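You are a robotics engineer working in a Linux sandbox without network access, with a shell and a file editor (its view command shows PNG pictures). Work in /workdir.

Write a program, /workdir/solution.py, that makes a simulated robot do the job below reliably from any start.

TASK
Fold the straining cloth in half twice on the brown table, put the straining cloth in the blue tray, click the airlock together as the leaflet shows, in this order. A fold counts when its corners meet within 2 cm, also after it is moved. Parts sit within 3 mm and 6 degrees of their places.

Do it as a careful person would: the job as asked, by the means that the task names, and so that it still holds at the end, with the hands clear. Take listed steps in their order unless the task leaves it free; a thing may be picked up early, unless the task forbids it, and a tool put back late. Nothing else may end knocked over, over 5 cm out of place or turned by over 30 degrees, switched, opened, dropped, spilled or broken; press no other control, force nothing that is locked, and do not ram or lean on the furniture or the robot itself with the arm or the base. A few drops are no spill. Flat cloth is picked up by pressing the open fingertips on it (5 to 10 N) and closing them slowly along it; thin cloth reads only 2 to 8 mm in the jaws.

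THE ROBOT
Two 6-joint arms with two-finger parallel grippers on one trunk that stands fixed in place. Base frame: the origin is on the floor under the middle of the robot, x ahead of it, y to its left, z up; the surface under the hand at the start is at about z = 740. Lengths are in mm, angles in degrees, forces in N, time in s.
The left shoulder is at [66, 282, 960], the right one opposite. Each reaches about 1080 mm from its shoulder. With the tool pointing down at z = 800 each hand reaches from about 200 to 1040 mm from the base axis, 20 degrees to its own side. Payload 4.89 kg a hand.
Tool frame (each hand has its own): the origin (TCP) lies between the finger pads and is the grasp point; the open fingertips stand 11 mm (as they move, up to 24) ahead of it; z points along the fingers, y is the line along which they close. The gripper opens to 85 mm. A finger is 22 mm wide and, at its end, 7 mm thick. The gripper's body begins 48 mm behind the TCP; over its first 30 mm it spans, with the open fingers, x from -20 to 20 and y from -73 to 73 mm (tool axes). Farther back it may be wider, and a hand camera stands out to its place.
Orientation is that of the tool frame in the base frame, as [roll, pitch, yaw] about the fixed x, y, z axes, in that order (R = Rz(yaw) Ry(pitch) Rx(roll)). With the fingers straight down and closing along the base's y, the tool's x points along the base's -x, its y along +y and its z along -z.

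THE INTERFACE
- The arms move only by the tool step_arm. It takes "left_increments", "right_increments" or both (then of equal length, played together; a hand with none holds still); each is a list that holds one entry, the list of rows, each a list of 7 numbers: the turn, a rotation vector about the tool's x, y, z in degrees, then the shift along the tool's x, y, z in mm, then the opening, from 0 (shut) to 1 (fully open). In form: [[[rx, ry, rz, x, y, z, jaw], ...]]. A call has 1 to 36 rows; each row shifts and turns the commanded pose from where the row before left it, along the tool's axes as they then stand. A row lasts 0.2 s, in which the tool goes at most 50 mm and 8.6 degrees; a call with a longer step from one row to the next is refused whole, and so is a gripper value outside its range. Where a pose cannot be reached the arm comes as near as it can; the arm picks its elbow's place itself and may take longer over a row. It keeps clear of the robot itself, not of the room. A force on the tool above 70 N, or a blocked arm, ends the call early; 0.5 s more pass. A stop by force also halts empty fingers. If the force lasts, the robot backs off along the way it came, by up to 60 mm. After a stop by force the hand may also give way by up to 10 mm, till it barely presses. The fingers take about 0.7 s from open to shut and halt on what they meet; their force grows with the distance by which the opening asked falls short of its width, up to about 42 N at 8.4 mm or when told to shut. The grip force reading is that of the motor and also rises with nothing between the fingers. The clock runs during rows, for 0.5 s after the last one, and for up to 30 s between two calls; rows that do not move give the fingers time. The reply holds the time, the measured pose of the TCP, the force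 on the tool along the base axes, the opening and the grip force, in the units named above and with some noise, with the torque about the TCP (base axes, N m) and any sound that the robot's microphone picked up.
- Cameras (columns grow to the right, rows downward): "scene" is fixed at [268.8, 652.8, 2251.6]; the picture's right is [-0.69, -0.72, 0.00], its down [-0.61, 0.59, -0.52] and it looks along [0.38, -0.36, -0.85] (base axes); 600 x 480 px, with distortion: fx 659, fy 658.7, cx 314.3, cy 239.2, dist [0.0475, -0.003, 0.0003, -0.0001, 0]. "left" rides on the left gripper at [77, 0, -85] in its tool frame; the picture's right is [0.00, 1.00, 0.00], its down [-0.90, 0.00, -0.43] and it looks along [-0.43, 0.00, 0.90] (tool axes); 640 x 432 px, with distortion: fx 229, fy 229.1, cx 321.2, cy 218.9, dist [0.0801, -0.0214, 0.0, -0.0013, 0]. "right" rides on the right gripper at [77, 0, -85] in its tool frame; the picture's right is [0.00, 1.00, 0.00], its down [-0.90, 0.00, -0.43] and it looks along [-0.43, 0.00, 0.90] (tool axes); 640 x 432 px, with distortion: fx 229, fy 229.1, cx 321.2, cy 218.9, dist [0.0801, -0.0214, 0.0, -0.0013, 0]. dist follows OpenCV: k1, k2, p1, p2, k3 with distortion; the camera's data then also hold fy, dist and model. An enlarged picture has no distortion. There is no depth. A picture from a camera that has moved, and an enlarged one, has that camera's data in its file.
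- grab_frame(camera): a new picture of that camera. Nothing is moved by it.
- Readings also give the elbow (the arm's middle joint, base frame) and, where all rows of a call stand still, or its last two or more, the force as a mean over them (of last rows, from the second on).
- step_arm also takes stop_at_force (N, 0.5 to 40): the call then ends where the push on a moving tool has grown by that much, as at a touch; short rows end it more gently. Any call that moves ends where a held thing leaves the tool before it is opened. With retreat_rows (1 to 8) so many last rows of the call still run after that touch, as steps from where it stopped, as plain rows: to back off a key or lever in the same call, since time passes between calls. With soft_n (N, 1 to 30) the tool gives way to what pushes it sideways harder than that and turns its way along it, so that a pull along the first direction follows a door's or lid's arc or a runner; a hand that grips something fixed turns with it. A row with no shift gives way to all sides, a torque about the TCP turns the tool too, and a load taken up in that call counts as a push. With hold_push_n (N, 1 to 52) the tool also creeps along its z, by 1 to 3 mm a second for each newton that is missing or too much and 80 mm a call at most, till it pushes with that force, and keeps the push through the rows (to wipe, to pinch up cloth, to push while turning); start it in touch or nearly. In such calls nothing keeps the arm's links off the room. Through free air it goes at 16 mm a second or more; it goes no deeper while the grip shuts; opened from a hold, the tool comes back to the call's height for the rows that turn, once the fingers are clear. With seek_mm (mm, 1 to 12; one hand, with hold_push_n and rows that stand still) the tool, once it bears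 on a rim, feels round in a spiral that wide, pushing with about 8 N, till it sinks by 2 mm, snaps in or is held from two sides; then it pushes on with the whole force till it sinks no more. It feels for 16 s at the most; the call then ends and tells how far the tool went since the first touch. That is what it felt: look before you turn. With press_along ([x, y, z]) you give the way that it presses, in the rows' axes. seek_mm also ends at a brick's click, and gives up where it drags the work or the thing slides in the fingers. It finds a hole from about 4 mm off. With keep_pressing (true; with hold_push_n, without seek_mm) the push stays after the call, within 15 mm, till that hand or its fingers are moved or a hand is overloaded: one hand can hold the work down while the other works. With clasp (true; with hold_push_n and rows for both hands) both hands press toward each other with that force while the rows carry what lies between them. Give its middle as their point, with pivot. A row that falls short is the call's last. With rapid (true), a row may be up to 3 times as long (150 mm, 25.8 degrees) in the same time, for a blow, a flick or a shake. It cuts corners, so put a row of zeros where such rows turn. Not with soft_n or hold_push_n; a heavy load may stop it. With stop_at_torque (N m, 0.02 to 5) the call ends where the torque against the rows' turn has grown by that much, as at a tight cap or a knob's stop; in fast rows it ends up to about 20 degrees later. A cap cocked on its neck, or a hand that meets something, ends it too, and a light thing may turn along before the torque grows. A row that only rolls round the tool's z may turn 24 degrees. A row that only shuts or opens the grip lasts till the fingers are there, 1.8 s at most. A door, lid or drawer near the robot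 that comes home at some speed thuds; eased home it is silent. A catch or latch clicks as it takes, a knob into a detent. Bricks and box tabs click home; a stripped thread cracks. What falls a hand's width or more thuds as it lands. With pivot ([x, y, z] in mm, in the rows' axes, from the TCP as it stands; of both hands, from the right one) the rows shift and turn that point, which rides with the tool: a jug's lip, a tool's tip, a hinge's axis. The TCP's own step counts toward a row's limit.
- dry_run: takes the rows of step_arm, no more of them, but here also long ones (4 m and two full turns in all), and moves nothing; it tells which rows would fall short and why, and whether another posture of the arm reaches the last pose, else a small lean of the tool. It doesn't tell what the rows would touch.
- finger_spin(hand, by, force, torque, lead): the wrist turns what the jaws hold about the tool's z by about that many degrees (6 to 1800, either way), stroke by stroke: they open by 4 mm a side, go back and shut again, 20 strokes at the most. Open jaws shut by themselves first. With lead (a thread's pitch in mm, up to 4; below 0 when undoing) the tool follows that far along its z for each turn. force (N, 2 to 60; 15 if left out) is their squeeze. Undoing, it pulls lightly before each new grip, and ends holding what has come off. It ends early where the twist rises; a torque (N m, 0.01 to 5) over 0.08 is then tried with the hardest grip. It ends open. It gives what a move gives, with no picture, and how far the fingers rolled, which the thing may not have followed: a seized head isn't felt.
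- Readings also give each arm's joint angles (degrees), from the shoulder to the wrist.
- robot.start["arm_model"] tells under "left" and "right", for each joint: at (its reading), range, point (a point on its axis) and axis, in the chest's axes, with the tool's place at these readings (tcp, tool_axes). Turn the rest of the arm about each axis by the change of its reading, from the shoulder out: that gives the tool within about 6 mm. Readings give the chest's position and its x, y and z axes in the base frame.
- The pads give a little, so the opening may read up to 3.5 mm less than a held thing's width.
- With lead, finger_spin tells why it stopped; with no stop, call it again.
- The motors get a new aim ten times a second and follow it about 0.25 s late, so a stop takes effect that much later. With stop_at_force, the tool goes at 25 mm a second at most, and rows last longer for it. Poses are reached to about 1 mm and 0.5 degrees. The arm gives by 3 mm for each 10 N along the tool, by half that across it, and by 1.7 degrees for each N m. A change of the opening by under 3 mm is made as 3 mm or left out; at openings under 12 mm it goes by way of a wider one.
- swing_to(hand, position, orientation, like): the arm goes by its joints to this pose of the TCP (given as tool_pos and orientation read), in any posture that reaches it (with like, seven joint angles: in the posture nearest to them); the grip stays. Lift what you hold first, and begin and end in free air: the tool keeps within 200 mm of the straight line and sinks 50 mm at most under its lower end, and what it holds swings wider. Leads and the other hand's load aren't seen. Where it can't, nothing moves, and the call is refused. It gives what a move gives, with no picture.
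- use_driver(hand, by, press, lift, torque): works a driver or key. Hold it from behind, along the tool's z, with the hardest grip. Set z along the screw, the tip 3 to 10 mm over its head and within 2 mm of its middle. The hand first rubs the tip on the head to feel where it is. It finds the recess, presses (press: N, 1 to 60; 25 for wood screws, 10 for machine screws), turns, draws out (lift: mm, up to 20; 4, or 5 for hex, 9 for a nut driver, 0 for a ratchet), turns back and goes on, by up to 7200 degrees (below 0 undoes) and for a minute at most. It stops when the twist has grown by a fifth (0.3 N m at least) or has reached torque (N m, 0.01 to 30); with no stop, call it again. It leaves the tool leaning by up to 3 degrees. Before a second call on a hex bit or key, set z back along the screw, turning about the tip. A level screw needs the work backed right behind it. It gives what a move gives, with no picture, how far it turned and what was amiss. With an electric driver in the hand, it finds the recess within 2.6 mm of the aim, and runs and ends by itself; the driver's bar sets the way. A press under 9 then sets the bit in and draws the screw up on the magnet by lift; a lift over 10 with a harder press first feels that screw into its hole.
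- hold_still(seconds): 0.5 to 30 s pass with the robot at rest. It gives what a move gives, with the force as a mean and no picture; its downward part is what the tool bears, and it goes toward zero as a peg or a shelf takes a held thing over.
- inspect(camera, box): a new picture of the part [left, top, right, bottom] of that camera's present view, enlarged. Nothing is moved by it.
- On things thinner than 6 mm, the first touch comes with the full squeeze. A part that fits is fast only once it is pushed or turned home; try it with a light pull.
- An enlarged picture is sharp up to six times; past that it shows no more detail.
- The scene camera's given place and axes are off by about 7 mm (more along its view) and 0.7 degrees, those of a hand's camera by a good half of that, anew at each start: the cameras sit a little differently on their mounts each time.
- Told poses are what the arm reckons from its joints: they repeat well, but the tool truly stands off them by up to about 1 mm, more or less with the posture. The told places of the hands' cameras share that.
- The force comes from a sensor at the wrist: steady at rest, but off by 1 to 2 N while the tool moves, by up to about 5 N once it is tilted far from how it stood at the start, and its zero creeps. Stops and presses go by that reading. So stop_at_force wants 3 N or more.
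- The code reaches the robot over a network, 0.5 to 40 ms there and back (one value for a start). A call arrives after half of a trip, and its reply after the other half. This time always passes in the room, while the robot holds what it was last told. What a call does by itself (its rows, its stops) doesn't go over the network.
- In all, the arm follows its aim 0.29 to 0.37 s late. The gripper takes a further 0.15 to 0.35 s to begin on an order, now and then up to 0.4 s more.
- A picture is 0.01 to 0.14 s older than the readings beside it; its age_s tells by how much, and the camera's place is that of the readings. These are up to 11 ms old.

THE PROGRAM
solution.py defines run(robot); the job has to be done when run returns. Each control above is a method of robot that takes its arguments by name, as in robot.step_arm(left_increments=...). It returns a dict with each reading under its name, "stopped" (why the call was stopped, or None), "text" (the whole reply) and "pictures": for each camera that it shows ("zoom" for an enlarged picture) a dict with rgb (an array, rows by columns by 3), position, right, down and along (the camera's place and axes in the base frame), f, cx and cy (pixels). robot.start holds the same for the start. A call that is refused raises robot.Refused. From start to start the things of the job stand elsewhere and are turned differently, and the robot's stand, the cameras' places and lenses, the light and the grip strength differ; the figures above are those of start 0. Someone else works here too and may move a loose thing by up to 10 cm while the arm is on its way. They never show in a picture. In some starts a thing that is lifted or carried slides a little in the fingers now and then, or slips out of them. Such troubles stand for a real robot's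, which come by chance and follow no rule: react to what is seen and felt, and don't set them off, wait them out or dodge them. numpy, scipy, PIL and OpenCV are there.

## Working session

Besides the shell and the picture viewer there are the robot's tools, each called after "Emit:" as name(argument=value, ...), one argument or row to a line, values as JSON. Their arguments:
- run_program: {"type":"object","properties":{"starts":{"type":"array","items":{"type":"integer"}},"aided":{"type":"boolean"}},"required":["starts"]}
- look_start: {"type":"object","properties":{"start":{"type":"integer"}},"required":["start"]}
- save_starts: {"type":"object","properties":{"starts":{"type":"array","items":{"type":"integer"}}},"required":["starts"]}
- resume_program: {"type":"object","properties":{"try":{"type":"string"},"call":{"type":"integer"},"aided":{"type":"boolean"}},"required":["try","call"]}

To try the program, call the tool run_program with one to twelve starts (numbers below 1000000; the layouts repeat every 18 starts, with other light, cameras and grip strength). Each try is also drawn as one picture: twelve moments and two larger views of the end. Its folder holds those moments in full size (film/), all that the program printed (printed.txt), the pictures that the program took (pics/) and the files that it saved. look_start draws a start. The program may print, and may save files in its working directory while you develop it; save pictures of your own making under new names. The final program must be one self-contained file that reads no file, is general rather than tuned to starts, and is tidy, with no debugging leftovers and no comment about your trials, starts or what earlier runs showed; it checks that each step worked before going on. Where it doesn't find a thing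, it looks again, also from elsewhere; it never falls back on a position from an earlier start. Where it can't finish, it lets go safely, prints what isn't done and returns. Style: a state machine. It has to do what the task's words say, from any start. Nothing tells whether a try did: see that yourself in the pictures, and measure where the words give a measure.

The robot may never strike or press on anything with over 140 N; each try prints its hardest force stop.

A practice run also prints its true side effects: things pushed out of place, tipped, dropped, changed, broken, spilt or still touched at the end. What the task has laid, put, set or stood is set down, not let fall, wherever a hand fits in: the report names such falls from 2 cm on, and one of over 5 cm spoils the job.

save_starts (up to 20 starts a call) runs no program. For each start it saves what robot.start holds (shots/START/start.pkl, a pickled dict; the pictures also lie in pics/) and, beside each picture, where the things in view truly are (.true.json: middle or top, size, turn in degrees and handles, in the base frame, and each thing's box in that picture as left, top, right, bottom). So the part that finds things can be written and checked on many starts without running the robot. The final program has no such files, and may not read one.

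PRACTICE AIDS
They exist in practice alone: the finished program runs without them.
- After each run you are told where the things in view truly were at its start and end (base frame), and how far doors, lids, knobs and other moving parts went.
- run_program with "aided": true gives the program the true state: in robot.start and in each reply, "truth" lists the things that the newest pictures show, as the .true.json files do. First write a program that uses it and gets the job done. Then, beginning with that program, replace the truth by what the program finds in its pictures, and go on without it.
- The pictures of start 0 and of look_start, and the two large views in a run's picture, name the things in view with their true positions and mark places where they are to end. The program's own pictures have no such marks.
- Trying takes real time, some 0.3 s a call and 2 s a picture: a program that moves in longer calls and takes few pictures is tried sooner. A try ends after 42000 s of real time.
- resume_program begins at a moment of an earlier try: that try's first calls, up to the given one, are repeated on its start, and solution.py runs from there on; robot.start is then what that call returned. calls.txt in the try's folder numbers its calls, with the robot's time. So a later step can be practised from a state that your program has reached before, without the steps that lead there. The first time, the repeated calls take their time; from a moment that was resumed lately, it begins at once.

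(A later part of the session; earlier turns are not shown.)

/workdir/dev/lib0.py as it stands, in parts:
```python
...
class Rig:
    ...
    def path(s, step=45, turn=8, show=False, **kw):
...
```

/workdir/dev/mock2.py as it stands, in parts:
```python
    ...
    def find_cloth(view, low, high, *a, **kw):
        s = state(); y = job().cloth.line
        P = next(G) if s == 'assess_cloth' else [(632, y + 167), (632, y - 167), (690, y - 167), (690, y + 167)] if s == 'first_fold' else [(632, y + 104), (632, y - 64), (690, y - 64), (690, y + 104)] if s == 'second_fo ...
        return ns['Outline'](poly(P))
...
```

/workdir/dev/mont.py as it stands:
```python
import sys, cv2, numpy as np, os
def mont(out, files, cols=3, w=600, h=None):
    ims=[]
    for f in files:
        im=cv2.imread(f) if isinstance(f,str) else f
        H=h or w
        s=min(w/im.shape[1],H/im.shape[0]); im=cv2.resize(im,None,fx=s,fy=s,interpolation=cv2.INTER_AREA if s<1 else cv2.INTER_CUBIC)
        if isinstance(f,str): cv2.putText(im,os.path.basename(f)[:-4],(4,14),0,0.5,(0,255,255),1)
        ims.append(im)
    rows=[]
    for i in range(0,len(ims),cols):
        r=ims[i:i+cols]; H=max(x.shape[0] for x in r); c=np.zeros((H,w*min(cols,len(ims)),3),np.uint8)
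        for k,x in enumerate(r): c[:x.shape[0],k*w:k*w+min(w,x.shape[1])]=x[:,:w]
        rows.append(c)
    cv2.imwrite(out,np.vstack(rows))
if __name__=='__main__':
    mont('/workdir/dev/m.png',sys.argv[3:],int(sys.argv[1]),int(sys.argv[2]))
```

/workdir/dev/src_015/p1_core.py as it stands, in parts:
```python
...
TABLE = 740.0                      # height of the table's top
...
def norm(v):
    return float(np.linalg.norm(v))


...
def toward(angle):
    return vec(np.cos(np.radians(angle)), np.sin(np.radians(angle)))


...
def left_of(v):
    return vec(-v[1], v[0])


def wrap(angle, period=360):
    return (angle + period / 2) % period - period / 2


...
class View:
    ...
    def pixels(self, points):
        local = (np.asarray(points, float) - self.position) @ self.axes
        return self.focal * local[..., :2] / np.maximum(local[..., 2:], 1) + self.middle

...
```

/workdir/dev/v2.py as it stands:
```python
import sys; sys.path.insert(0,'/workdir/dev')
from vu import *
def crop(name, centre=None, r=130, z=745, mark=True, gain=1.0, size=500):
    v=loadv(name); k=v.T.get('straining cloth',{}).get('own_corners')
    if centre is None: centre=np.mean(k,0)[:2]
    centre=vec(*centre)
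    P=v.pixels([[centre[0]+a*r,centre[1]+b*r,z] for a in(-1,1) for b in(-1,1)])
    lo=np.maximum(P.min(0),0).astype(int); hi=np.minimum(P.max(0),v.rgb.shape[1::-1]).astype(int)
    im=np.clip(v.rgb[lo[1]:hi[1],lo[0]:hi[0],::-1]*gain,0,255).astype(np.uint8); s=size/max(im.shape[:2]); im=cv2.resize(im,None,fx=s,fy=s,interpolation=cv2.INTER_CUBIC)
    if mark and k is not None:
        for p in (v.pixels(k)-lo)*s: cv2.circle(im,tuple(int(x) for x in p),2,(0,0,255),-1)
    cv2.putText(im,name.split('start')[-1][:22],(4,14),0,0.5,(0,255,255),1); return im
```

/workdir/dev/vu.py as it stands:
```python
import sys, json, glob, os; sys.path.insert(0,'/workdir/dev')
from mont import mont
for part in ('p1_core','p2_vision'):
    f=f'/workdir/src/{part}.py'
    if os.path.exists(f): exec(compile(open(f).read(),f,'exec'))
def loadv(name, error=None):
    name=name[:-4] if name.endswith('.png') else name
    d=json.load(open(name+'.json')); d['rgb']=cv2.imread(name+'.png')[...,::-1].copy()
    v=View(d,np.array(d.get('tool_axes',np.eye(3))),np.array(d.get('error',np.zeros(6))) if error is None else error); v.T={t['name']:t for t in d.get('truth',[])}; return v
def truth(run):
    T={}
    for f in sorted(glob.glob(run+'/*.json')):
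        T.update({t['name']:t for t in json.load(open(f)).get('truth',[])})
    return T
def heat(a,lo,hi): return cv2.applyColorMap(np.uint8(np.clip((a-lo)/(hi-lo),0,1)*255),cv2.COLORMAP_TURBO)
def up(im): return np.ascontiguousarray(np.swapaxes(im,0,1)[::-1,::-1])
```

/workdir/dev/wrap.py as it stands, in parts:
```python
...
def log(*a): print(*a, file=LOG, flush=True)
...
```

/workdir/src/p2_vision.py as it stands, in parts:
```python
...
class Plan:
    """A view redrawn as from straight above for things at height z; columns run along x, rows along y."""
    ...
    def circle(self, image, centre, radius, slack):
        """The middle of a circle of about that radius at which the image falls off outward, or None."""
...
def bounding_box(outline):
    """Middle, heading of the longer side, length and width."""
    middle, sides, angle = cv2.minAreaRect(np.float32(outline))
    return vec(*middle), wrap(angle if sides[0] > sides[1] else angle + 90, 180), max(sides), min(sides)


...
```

View /workdir/dev/m.png

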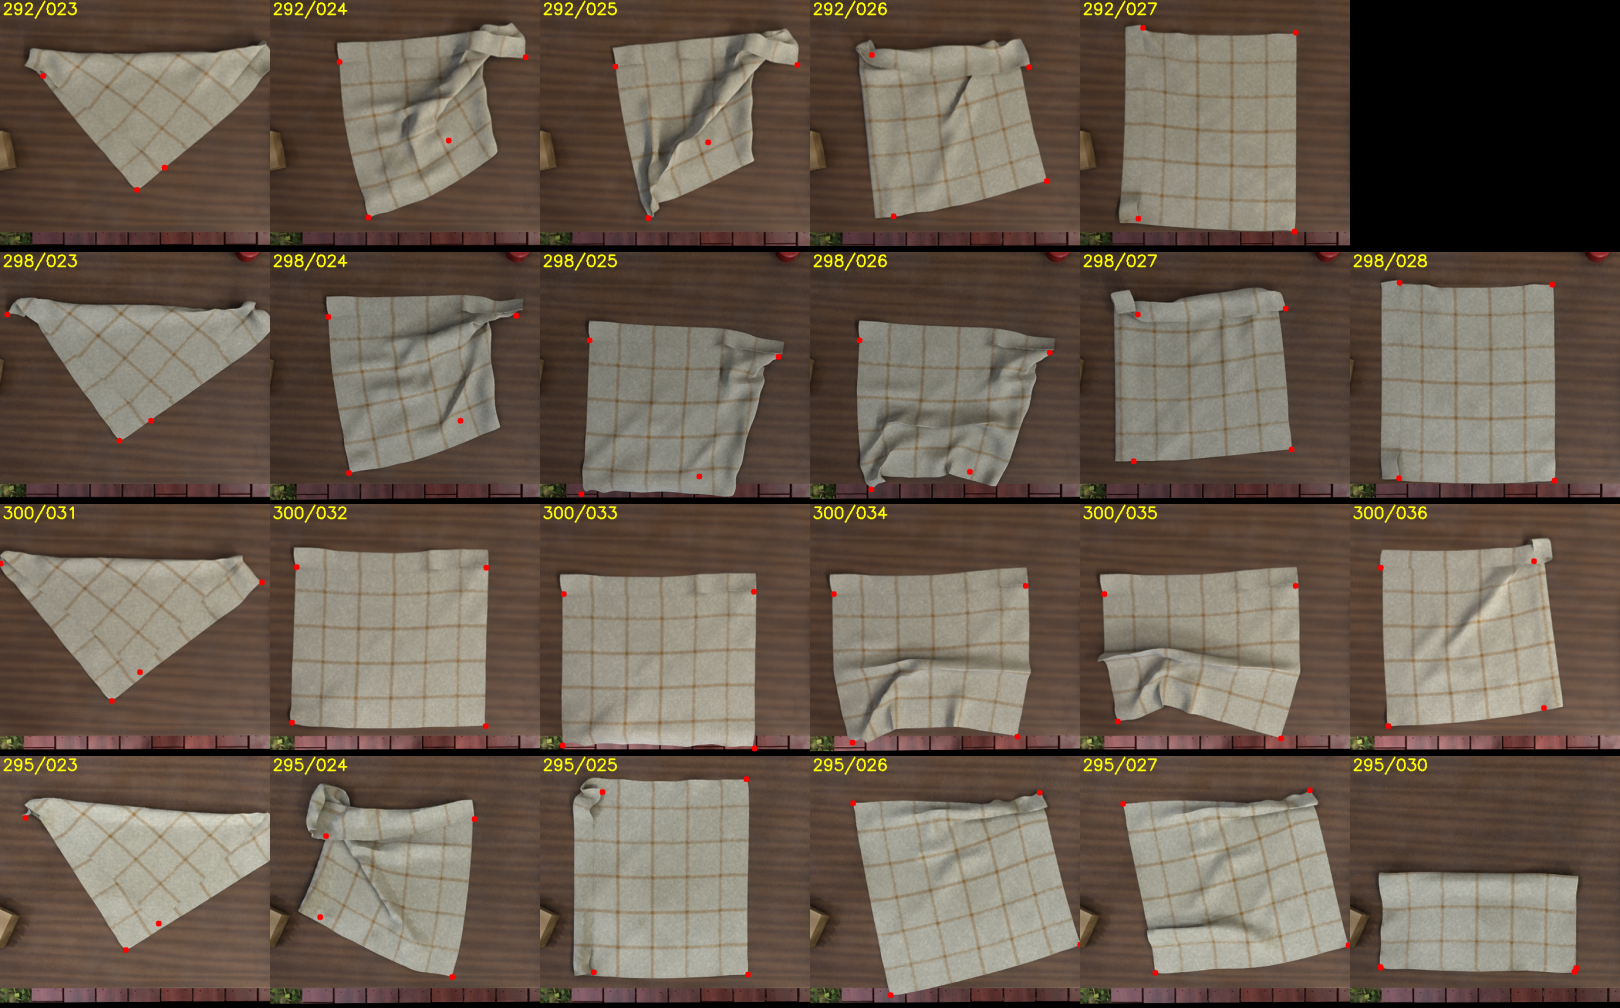

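```bash
cd /workdir && python3 - <<'EOF'
import sys,re; sys.path.insert(0,'/workdir/dev')
from v2 import *
ims=[]
for run in sorted(glob.glob('/workdir/runs/01[56]_*')):
    L=open(run+'/log.txt').read(); P=re.findall(r'  pinch  t\d+ l\((\S+),(\S+),\S+\) w(\S+).* r\((\S+),(\S+),\S+\) w(\S+)',L); cov=re.findall(r'see cover (\S+)',L)
    if len(P)<2: continue
    f=sorted(glob.glob(run+'/*_assess_cloth_r.png'))[1]; v=loadv(f); p=Plan(v,(620,-390),(960,150),TABLE+2)
    pix=v.pixels(np.dstack([p.x,p.y,np.full_like(p.x,742)])).astype(np.float32); im=cv2.remap(v.rgb[...,::-1].copy(),pix[...,0],pix[...,1],cv2.INTER_LINEAR)
    for k in v.T['straining cloth']['own_corners']: cv2.circle(im,(int(k[0]-620),int(k[1]+390)),4,(0,0,255),-1)
    q=[float(x) for x in P[1]]
    for a in (0,3): cv2.circle(im,(int(q[a]-620),int(q[a+1]+390)),5,(255,0,0),-1)
    im=up(im); cv2.putText(im,f'{run[-3:]} {cov[2]} w{q[2]},{q[5]}',(4,330),0,1,(0,255,255) if float(cov[2])>.8 else (0,0,255),2); ims.append(im)
mont('/workdir/dev/m.png',ims,5,340)
EOF
```

```text
(no output)
```

View /workdir/dev/m.png

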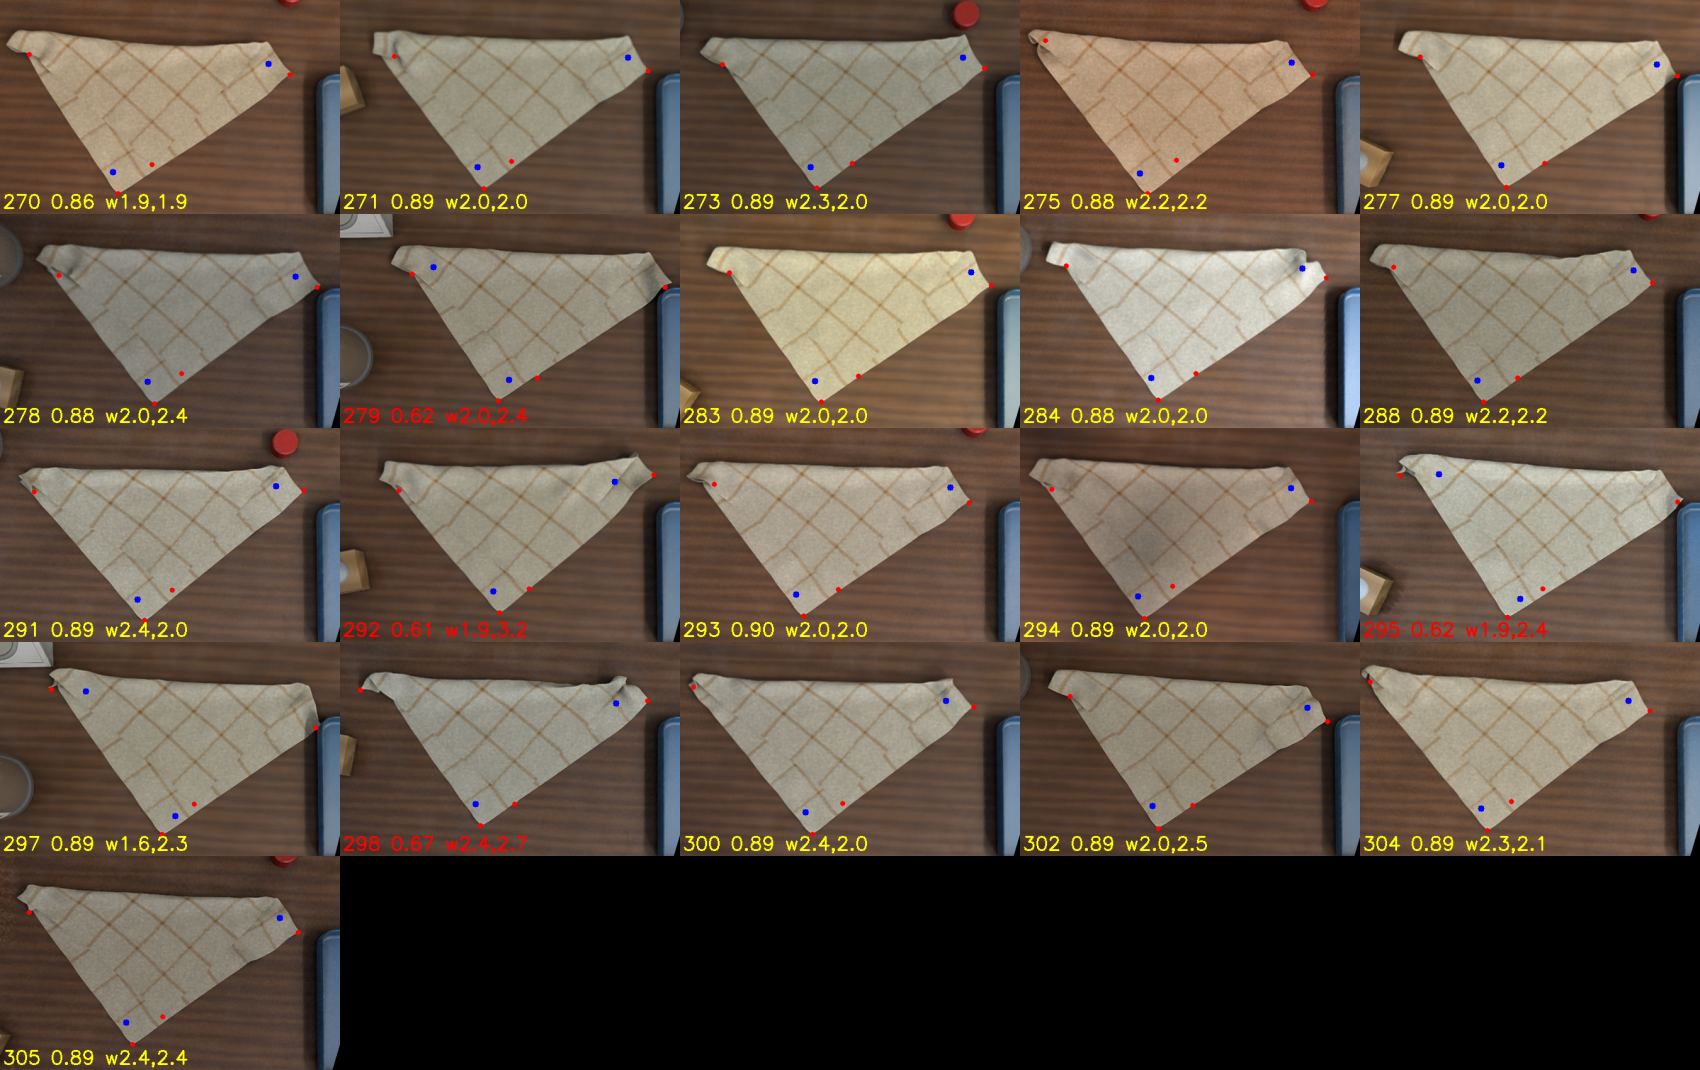

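```bash
cd /workdir && awk '/== first_fold/{p=1} /== push_in/{p=0} p' runs/016_start300/log.txt | head -8 | cut -c1-200; echo; awk '/== second_fold/{p=1} /== return_tray/{p=0} p' runs/016_start294/log.txt | grep -E "peek|take_over|corners|lay_end|true \[\[|cover|TROU|==" | sed -E 's/ rt[0-9]+//; s/ +/ /g; s/, /,/g' | cut -c1-190; for r in runs/016_*; do echo ${r: -3} $(grep -h "take_overhang" $r/log.txt | grep -oE "w[0-9.]+" | tr '\n' ' '); done
python3 - <<'EOF'
import sys; sys.path.insert(0,'/workdir/dev')
from v2 import *
fs=sorted(glob.glob('/workdir/runs/016_start294/p*_second*.png')+glob.glob('/workdir/runs/016_start294/p*_put*.png'),key=os.path.getmtime)
print([os.path.basename(f) for f in fs])
EOF
```

```text
== first_fold c147 rt1559 t259
  slide  t268 l(600,47,845.8) w56.4 r(600,-187,844.8) w56.4
  peek towed [[578, 92, 726], [837, 89, 742], [840, -235, 750], [574, -237, 729]] [260, 267, 324, 329, 419, 420]
  TROUBLE Trouble('the overhanging side was not taken flat') t286 l(567,105,890.5) w63.9 r(568,-246,887.6) w64.4
== assess_cloth c162 rt1770 t292 l(640,330,989.6) w63.9 r(639,-401,989.6) w64.4
   shot 033
  see cover 0.85 box [723.6, -72.4] a-90 335x295 line -70
      true [[578, 91, 724], [836, 89, 742], [840, -235, 750], [573, -236, 730]] gaps [259, 268, 324, 327, 418, 419]

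== second_fold c144 t276
 peek towed [[573,-131,736],[577,-124,727],[904,-142,741],[906,-144,741]] [3,12,328,330,331,333]
 take_overhang t298 l(591,16,744.0) w2.4 F[-3,-2,6] r(591,-116,744.5) w2.0 F[2,1,5]
 peek taken [[573,-133,754],[573,-122,754],[901,-136,741],[903,-139,741]] [4,11,328,329,330,331]
 peek hangs [[545,-133,1112],[544,-122,1114],[522,-139,781],[541,-142,780]] [11,19,332,332,334,335]
 see_corners [[629.5,27.6],[635.8,-141.2]] L169 true [[686,-133,847],[685,-122,848],[636,-138,743],[635,-140,742]] t312 l(694,16,828.7) w2.0 r(694,-116,829.1) w2.0
 lay_end t315 l(651,9,754.9) w2.0 r(657,-125,754.3) w2.0
 peek laid [[641,-141,768],[641,-130,768],[625,-134,743],[625,-136,742]] [2,11,30,30,31,31]
== assess_cloth c169 t319 l(591,10,810.7) w16.0 r(597,-124,810.1) w16.0
 see cover 0.26 box [696.2,-56.5] a-4 177x175 line -70
 true [[610,-135,741],[602,-123,741],[626,-134,742],[625,-136,741]] gaps [2,14,15,16,26,26]
== fetch_tray c172 t325
== fetch_tray c181 t342 r(608,-286,792.1) w16.0
== assess_cloth c184 t347
 see cover 0.26 box [696.1,-57.0] a-4 177x175 line -70
 true [[610,-135,741],[602,-123,741],[626,-134,742],[625,-136,741]] gaps [2,14,15,16,26,26]
== put_in_tray c187 t350
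 peek towed [[571,-134,736],[576,-123,726],[592,-133,742],[592,-135,741]] [2,16,22,22,25,25]
 take_overhang t374 l(592,15,745.7) w2.0 F[-2,-1,9] r(592,-121,745.8) w2.0 F[3,1,4]
 peek taken [[573,-135,756],[571,-121,757],[591,-133,741],[590,-135,741]] [2,14,23,24,28,29]
 peek hangs [[661,-135,940],[659,-121,942],[588,-133,743],[588,-134,742]] [1,14,210,211,212,213]
 lay_end t385 l(667,-222,758.9) w2.0 r(665,-357,760.0) w2.0
 peek laid [[649,-370,774],[647,-357,775],[631,-266,747],[630,-265,746]] [2,13,97,98,109,110]
== check_tray c209 t389 l(611,-222,808.8) w18.0 r(610,-357,808.9) w18.0
 TROUBLE Trouble('the cloth is not wholly in the tray') t400
== check_tray c218 t405 l(640,330,990.0) w20.8 r(640,-399,989.9) w20.8
 TROUBLE Trouble('the cloth is not wholly in the tray') t409
== check_tray c226 t414 r(640,-400,990.2) w20.8
288 w1.4 w1.4 w2.5 w2.2 w2.9 w3.2
291 w1.6 w1.6 w2.0 w2.0 w2.8 w2.8
292 w1.9 w1.6
293 w1.7 w1.7 w2.0 w2.0 w2.6 w3.3
294 w1.6 w1.6 w2.4 w2.0 w2.0 w2.0
295 w1.9 w1.7 w1.7 w1.7 w1.9 w1.9 w3.1 w3.1
297 w1.6 w1.6 w2.0 w2.0 w2.7 w2.7
298 w2.0 w1.5
300 w1.5 w2.0
302 w1.5 w1.5 w2.0 w2.0 w2.8 w2.8
304 w1.6 w1.6 w2.3 w2.1 w2.8 w2.8
305 w1.5 w1.5 w2.4 w2.0 w4.0 w2.9
['p028_second_fold_towed_r.png', 'p028_second_fold_taken_l.png', 'p028_second_fold_taken_r.png', 'p028_second_fold_hangs_s.png', 'p030_second_fold_laid_l.png', 'p030_second_fold_laid_r.png', 'p035_put_in_tray_towed_r.png', 'p035_put_in_tray_taken_l.png', 'p035_put_in_tray_taken_r.png', 'p035_put_in_tray_hangs_s.png', 'p035_put_in_tray_laid_l.png', 'p035_put_in_tray_laid_r.png']
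```

```bash
cd /workdir && cat > dev/s_fold.py <<'EOF'
import sys,re,glob,json,numpy as np
for run in sorted(glob.glob('/workdir/runs/'+sys.argv[1])):
    L=open(run+'/log.txt').read()
    for m in re.finditer(r'see_corners (\[\[.*?\]\]) L(\d+) true (\[\[.*?\]\]).*?lay_end  t\d+ l\((\d+),(\S+),\S+\).*? r\((\d+),(\S+?),.*?peek laid (\[\[.*?\]\]).*?true (\[\[.*?\]\])',L,re.S):
        seen,up,laid,end=[np.array(json.loads(m.group(i))) for i in (1,3,8,9)]
        held=[i for i in range(4) if up[i,2]>790]; low=[i for i in range(4) if i not in held]
        two=int(m.group(2))<250; out=[]
        for i in sorted(held,key=lambda i:-up[i,1]):
            j=min(low,key=lambda j:abs(up[j,1]-up[i,1])); tip=int(m.group(6 if two or up[i,1]<up[held,1].mean() else 4))
            e=end[i]-(end[low].mean(0) if two else end[j])
            out.append(f"bite{tip-laid[i,0]:3d} z{laid[i,2]-740:2d} land{end[i,0]-tip:4d} err({e[0]:3.0f},{e[1]:3.0f},{end[i,2]-741:2d}) low{laid[j,0]-up[j,0]:3d},{end[j,0]-laid[j,0]:2d}")
        print(run[-3:],'2' if two else '1',' | '.join(out))
EOF
python3 dev/s_fold.py '016_*' | sort -k2,2 -s
python3 dev/mont.py 4 400 runs/016_start294/p028*taken_?.png runs/016_start294/p028*hangs* runs/016_start294/029*.png runs/016_start294/p030*laid_?.png runs/016_start288/p*second_fold_laid_?.png  runs/016_start288/p*first_fold_laid_?.png runs/016_start288/p*put_in_tray_laid_?.png
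```

```text
288 1 bite 13 z24 land -25 err( -5,  0, 0) low  0, 0 | bite 13 z25 land -23 err( -4, -1, 1) low -1, 1
291 1 bite 10 z22 land -23 err( -1, -3, 0) low  0, 0 | bite 16 z27 land -23 err( -2,  2, 0) low  0, 0
293 1 bite 13 z26 land -29 err( -9, -2, 0) low  0, 0 | bite 14 z25 land -21 err(  0, -4, 1) low  0, 0
294 1 bite 14 z25 land -27 err( -6, -3, 0) low  0, 0 | bite 14 z26 land -26 err( -4, -2, 0) low -1, 0
295 1 bite 12 z24 land -21 err(  1,  1, 1) low  0, 0 | bite 18 z29 land -28 err( -6,  3, 7) low  0, 0
297 1 bite 12 z24 land -27 err( -1,  1, 2) low -1,-4 | bite 19 z30 land -30 err( -8,  5, 1) low  0, 0
302 1 bite 14 z25 land -26 err( -4, -1, 0) low  0,-1 | bite 14 z26 land -29 err( -7, -2, 0) low -1, 0
304 1 bite 16 z26 land -27 err( -7,  0, 4) low  2, 0 | bite 13 z25 land -26 err( -3, -2, 1) low  0,-1
305 1 bite 15 z27 land -28 err( -8, -5, 2) low  1, 0 | bite 15 z25 land -28 err( -6,  0, 1) low  0, 0
288 2 bite 14 z27 land -26 err( -6,  7, 1) low  0, 0 | bite 15 z28 land -23 err( -3,  1, 1) low  0, 0
293 2 bite 13 z24 land -24 err( -4,  8, 1) low  0, 0 | bite 13 z25 land -21 err( -0, -0, 3) low  0, 0
294 2 bite 16 z28 land -55 err(-24, 12, 0) low-11, 1 | bite 16 z28 land -47 err(-16,  0, 0) low-11, 1
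297 2 bite 11 z25 land -19 err(  2, -4, 2) low  0,-1 | bite 14 z28 land -19 err(  2, -4, 3) low  0,-1
304 2 bite 13 z25 land -23 err( -1,  4, 1) low  0, 0 | bite 13 z26 land -19 err(  3, -4, 2) low  0, 0
305 2 bite 14 z25 land -24 err( -3,  6, 1) low  0, 0 | bite 13 z25 land -19 err(  2, -2, 7) low  0, 0
```

View /workdir/dev/m.png

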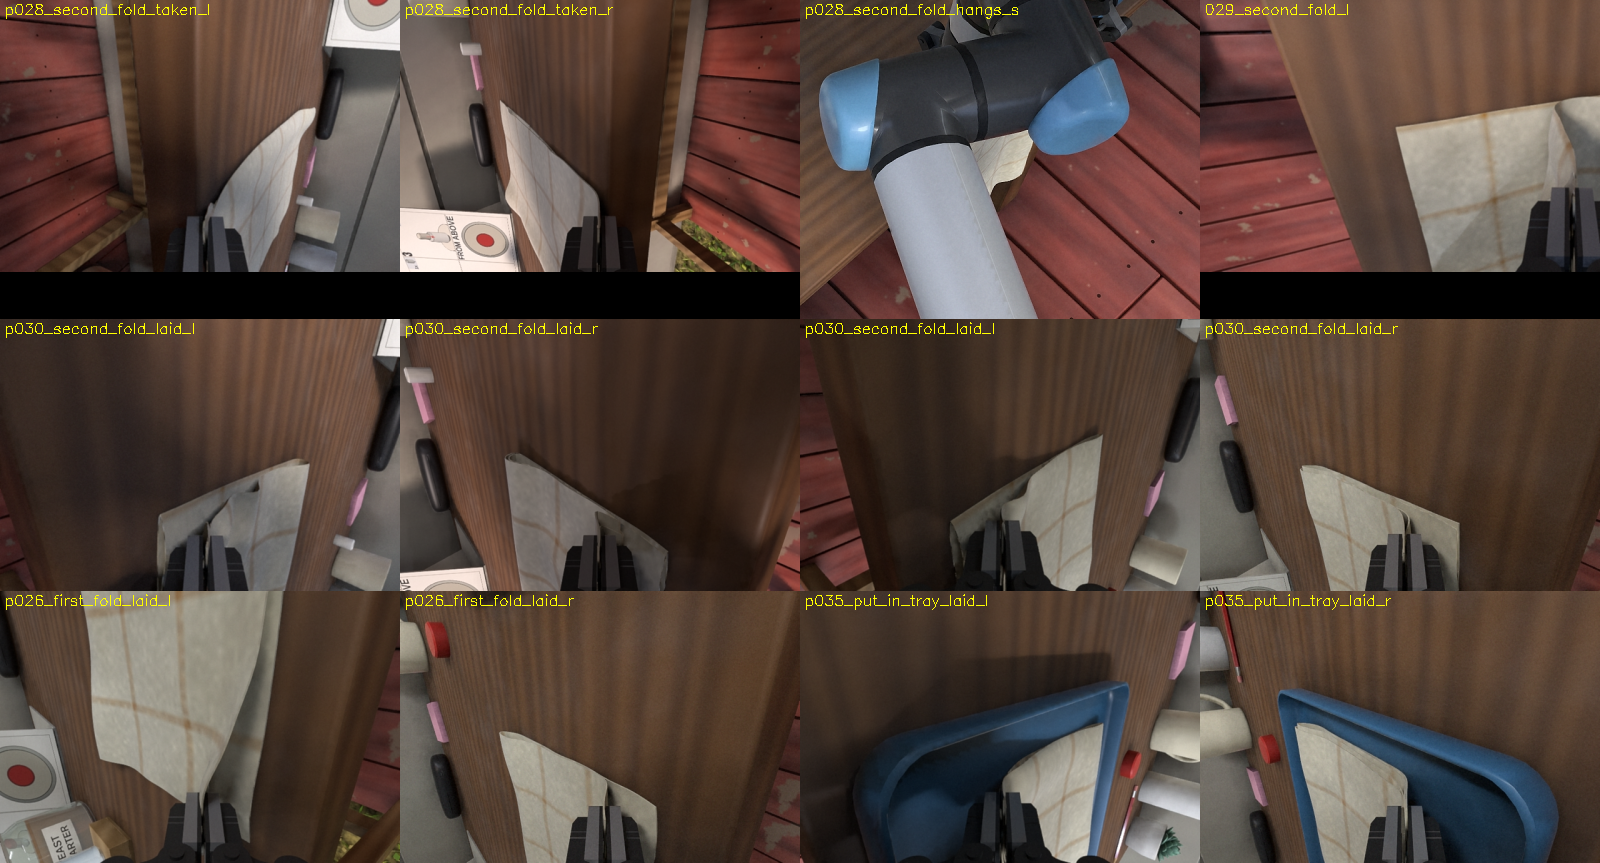

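```bash
cd /workdir && ls runs/016_start300 | grep -vE "^[0-9p][0-9]+_" ; grep -nE " 2(7[5-9]|8[0-6])\." runs/016_start300/calls.txt | cut -c1-200 | head; sed -n 1,3p runs/016_start300/calls.txt | cut -c1-200
python3 - <<'EOF'
import sys,re; sys.path.insert(0,'/workdir/dev')
from v2 import *
for run in sorted(glob.glob('/workdir/runs/01[56]_*')):
    out=[]
    for f in sorted(glob.glob(run+'/*_assess_cloth_r.png')):
        v=loadv(f); k=np.array(v.T['straining cloth']['own_corners']); D=np.sort(np.linalg.norm(k[:,None]-k[None],axis=2)[np.triu_indices(4,1)])
        if D[1]>40: continue
        o=find_cloth(v,(570,-350),(1010,170)); m,a,L,W=bounding_box(o.points)
        two=D[-1]<60
        if not two and abs(a)<30: continue
        u=toward(wrap(a,90)); d=(o.points-m)@u; c=(o.points-m)@left_of(u)
        lo,hi=c.min(),c.max(); dep=[]
        for c0 in (lo+22,hi-22):
            s=abs(c-c0)<8; dep.append(np.median(d[s&(d>0)])-np.median(d[s&(d<0)]))
        s=abs(d-d.min()-22)<8; w=np.median(c[s&(c>0)])-np.median(c[s&(c<0)])
        t=f"{'2' if two else '1'}: R{dep[0]:.0f} L{dep[1]:.0f} w{w:.0f} gap{D[-1] if two else D[1]:.0f} dx{np.ptp(k[:,0]) if two else [int(np.ptp(k[np.argsort(k[:,1])[i:i+2],0])) for i in (0,2)]}"
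        if not out or out[-1][0]!=t[0]: out.append(t)
    if out: print(run[-3:],*out,sep=' | ')
EOF
```

```text
calls.txt
film
film.png
log.txt
pics
printed.txt
solution.py
158:158 278.5 s step_arm
159:159 280.7 s step_arm
160:160 283.2 s step_arm
161:161 286.0 s step_arm
162:162 286.9 s step_arm
1 2.0 s step_arm
2 4.3 s step_arm
3 5.3 s hold_still
271 | 1: R171 L165 w330 gap22 dx[22, 8] | 2: R169 L163 w170 gap41 dx17.0
275 | 1: R164 L162 w330 gap11 dx[5, 5] | 2: R169 L168 w173 gap18 dx16.0
277 | 1: R166 L156 w334 gap18 dx[5, 7] | 2: R169 L169 w174 gap16 dx11.0
278 | 1: R165 L165 w335 gap28 dx[21, 10] | 2: R168 L167 w172 gap35 dx19.0
283 | 1: R166 L161 w336 gap12 dx[2, 9] | 2: R169 L167 w172 gap19 dx10.0
284 | 1: R150 L158 w333 gap17 dx[2, 3] | 2: R163 L167 w160 gap24 dx21.0
288 | 1: R168 L167 w337 gap5 dx[4, 5] | 2: R171 L168 w173 gap10 dx6.0
291 | 1: R167 L166 w335 gap3 dx[2, 1] | 2: R168 L170 w171 gap16 dx6.0
293 | 1: R167 L168 w337 gap9 dx[0, 9] | 2: R171 L170 w173 gap10 dx5.0
294 | 1: R168 L161 w336 gap7 dx[4, 6] | 2: R176 L168 w165 gap26 dx24.0
295 | 1: R166 L164 w335 gap10 dx[6, 1] | 2: R167 L169 w173 gap12 dx8.0
297 | 1: R167 L165 w338 gap9 dx[8, 1] | 2: R172 L169 w171 gap9 dx5.0
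302 | 1: R167 L165 w335 gap7 dx[7, 4] | 2: R167 L170 w171 gap17 dx5.0
304 | 1: R166 L163 w333 gap8 dx[3, 7] | 2: R169 L169 w170 gap9 dx4.0
305 | 1: R164 L163 w331 gap10 dx[6, 8] | 2: R169 L169 w169 gap11 dx5.0
```

```bash
cd /workdir && f() { sed -E 's/ rt[0-9]+//; s/ +/ /g; s/, /,/g' | grep -v "shot" | cut -c1-170; }; awk '/== hand_over/{p=1} p' runs/016_start298/log.txt | f | head -24; echo; awk '/== park_parts/{p=1} /== assess/{p=0} p' runs/016_start300/log.txt | f | head -30; echo; awk '/== press_part/{p=1} /== take_part/{if(p)exit} p' runs/016_start297/log.txt | f | head; grep -B3 -A3 "tray's wall" runs/016_start293/log.txt | f; grep -h "heard" runs/016_start*/log.txt | grep -oE "heard.{0,40}" | sed -E 's/[0-9.]+/N/g' | sort | uniq -c
```

```text
== hand_over c207 t404
 locate bell [905.7,-556.2] off [-0.3,-1.2] t415 l(640,330,991.0) w19.6 r(962,-566,892.9) w16.0
 filled 1.00
 touch False t420 r(906,-556,751.9) w42.0
 take t423 r(906,-556,791.8) w20.4
 ! stopped in row 8 (right hand): the held thing left the tool; the commanded pose is now the measured one
 TROUBLE Trouble('the right hand stopped short of [698. -14. 792.]: stopped in row 8 (right hand): the held thing left the tool; the commanded pose is now the measured on
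== hand_over c224 t430 r(639,-400,988.9) w20.1
 locate bell [969.9,-436.5] off [-2.1,-0.5] t437 r(996,-435,893.5) w20.1
 filled 1.00
 touch False t442 r(970,-437,751.4) w42.0
 take t446 r(970,-437,792.1) w19.6
 touch True t453 r(697,-14,751.9) w19.6
 set_down t456 r(697,-14,796.9) w36.4
== take_part c241 t456
 TROUBLE Trouble('the bell is not where it was') t477 l(712,-89,893.0) w19.6 r(638,-400,989.4) w36.4
== take_part c262 t482 l(640,329,991.5) w19.6 r(640,-400,990.1) w36.4
 TROUBLE Trouble('the bell is not where it was') t499 l(712,-90,892.8) w19.6
== take_part c282 t504 l(640,331,991.0) w19.6
 TROUBLE Trouble('the bell is not where it was') t522 l(711,-89,893.2) w19.6
== take_part c302 t527 l(641,330,990.3) w19.6
 TROUBLE Trouble('the bell is not where it was') t544 l(712,-90,892.9) w19.6
== take_part c322 t549 l(641,331,989.6) w19.6
 TROUBLE Trouble('the bell is not where it was') t566 l(711,-90,892.9) w19.6

== park_parts c62 t94
 locate bell [903.5,-91.4] off [0.5,0.6] t99 r(927,-82,893.2) w16.0
 filled 1.00
 touch False t103 r(904,-91,751.3) w42.0
 take t107 r(903,-92,792.8) w20.1
 touch False t114 r(905,-555,751.2) w20.1
 set_down t117 r(905,-555,795.6) w36.0
 locate cap [959.0,-267.3] off [1.0,0.7] t124 r(985,-262,877.6) w36.0
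 filled 1.00
 touch False t129 r(960,-267,742.2) w60.9
 take t133 r(960,-267,782.2) w38.8
 ! stopped in row 6 (right hand): the held thing left the tool; the commanded pose is now the measured one
 TROUBLE Trouble('the right hand stopped short of [ 976. -555. 782.]: stopped in row 6 (right hand): the held thing left the tool; the commanded pose is now the measured 
== park_parts c94 t140 r(639,-401,989.6) w33.7
 locate cap [963.5,-350.8] off [1.5,1.2] t153 r(990,-349,876.7) w33.7
 filled 1.00
 touch False t157 r(964,-351,741.4) w61.5
 take t161 r(964,-351,782.2) w38.8
 touch False t166 r(975,-554,741.5) w38.8
 set_down t169 r(975,-556,785.6) w55.3

== press_part c243 t451 l(732,148,933.9) w49.9
 touch True t457 l(732,148,921.5) w19.9
 press 25 t459 l(732,148,921.0) w20.3 F[-2,0,26]
 ! heard: snap
 press 50 t463 l(734,152,907.5) w28.1 F[0,13,33]
 TROUBLE Trouble('the left hand stopped short of [732. 148. 925.]: None') t465 l(731,146,911.8) w19.5 F[1,4,8]
== press_part c252 t470 l(639,329,984.1) w19.5 r(641,-400,989.0) w19.9
 touch True t475 l(732,148,920.5) w19.5
 press 25 t478 l(732,148,920.1) w19.9 F[-5,2,26]
 press 50 t481 l(732,148,919.9) w20.7 F[-10,4,51] r(639,-400,990.3) w19.9
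 locate_tray [716.4,-267.3] 0.4 true [(None,-90.0),([706.0,-269.0,751.0],-90.0)] t386
 touch True t393 r(603,-269,761.4) w20.8
 TROUBLE Trouble("the fingers met something at the tray's wall") t393
== return_tray c222 t399 l(641,330,990.0) w20.8 r(640,-401,989.2) w20.8
 locate_tray [715.1,-267.2] 0.4 true [(None,-90.0),([706.0,-269.0,751.0],-90.0)] t402 r(819,-259,1105.2) w20.8
     21 heard: snap
```

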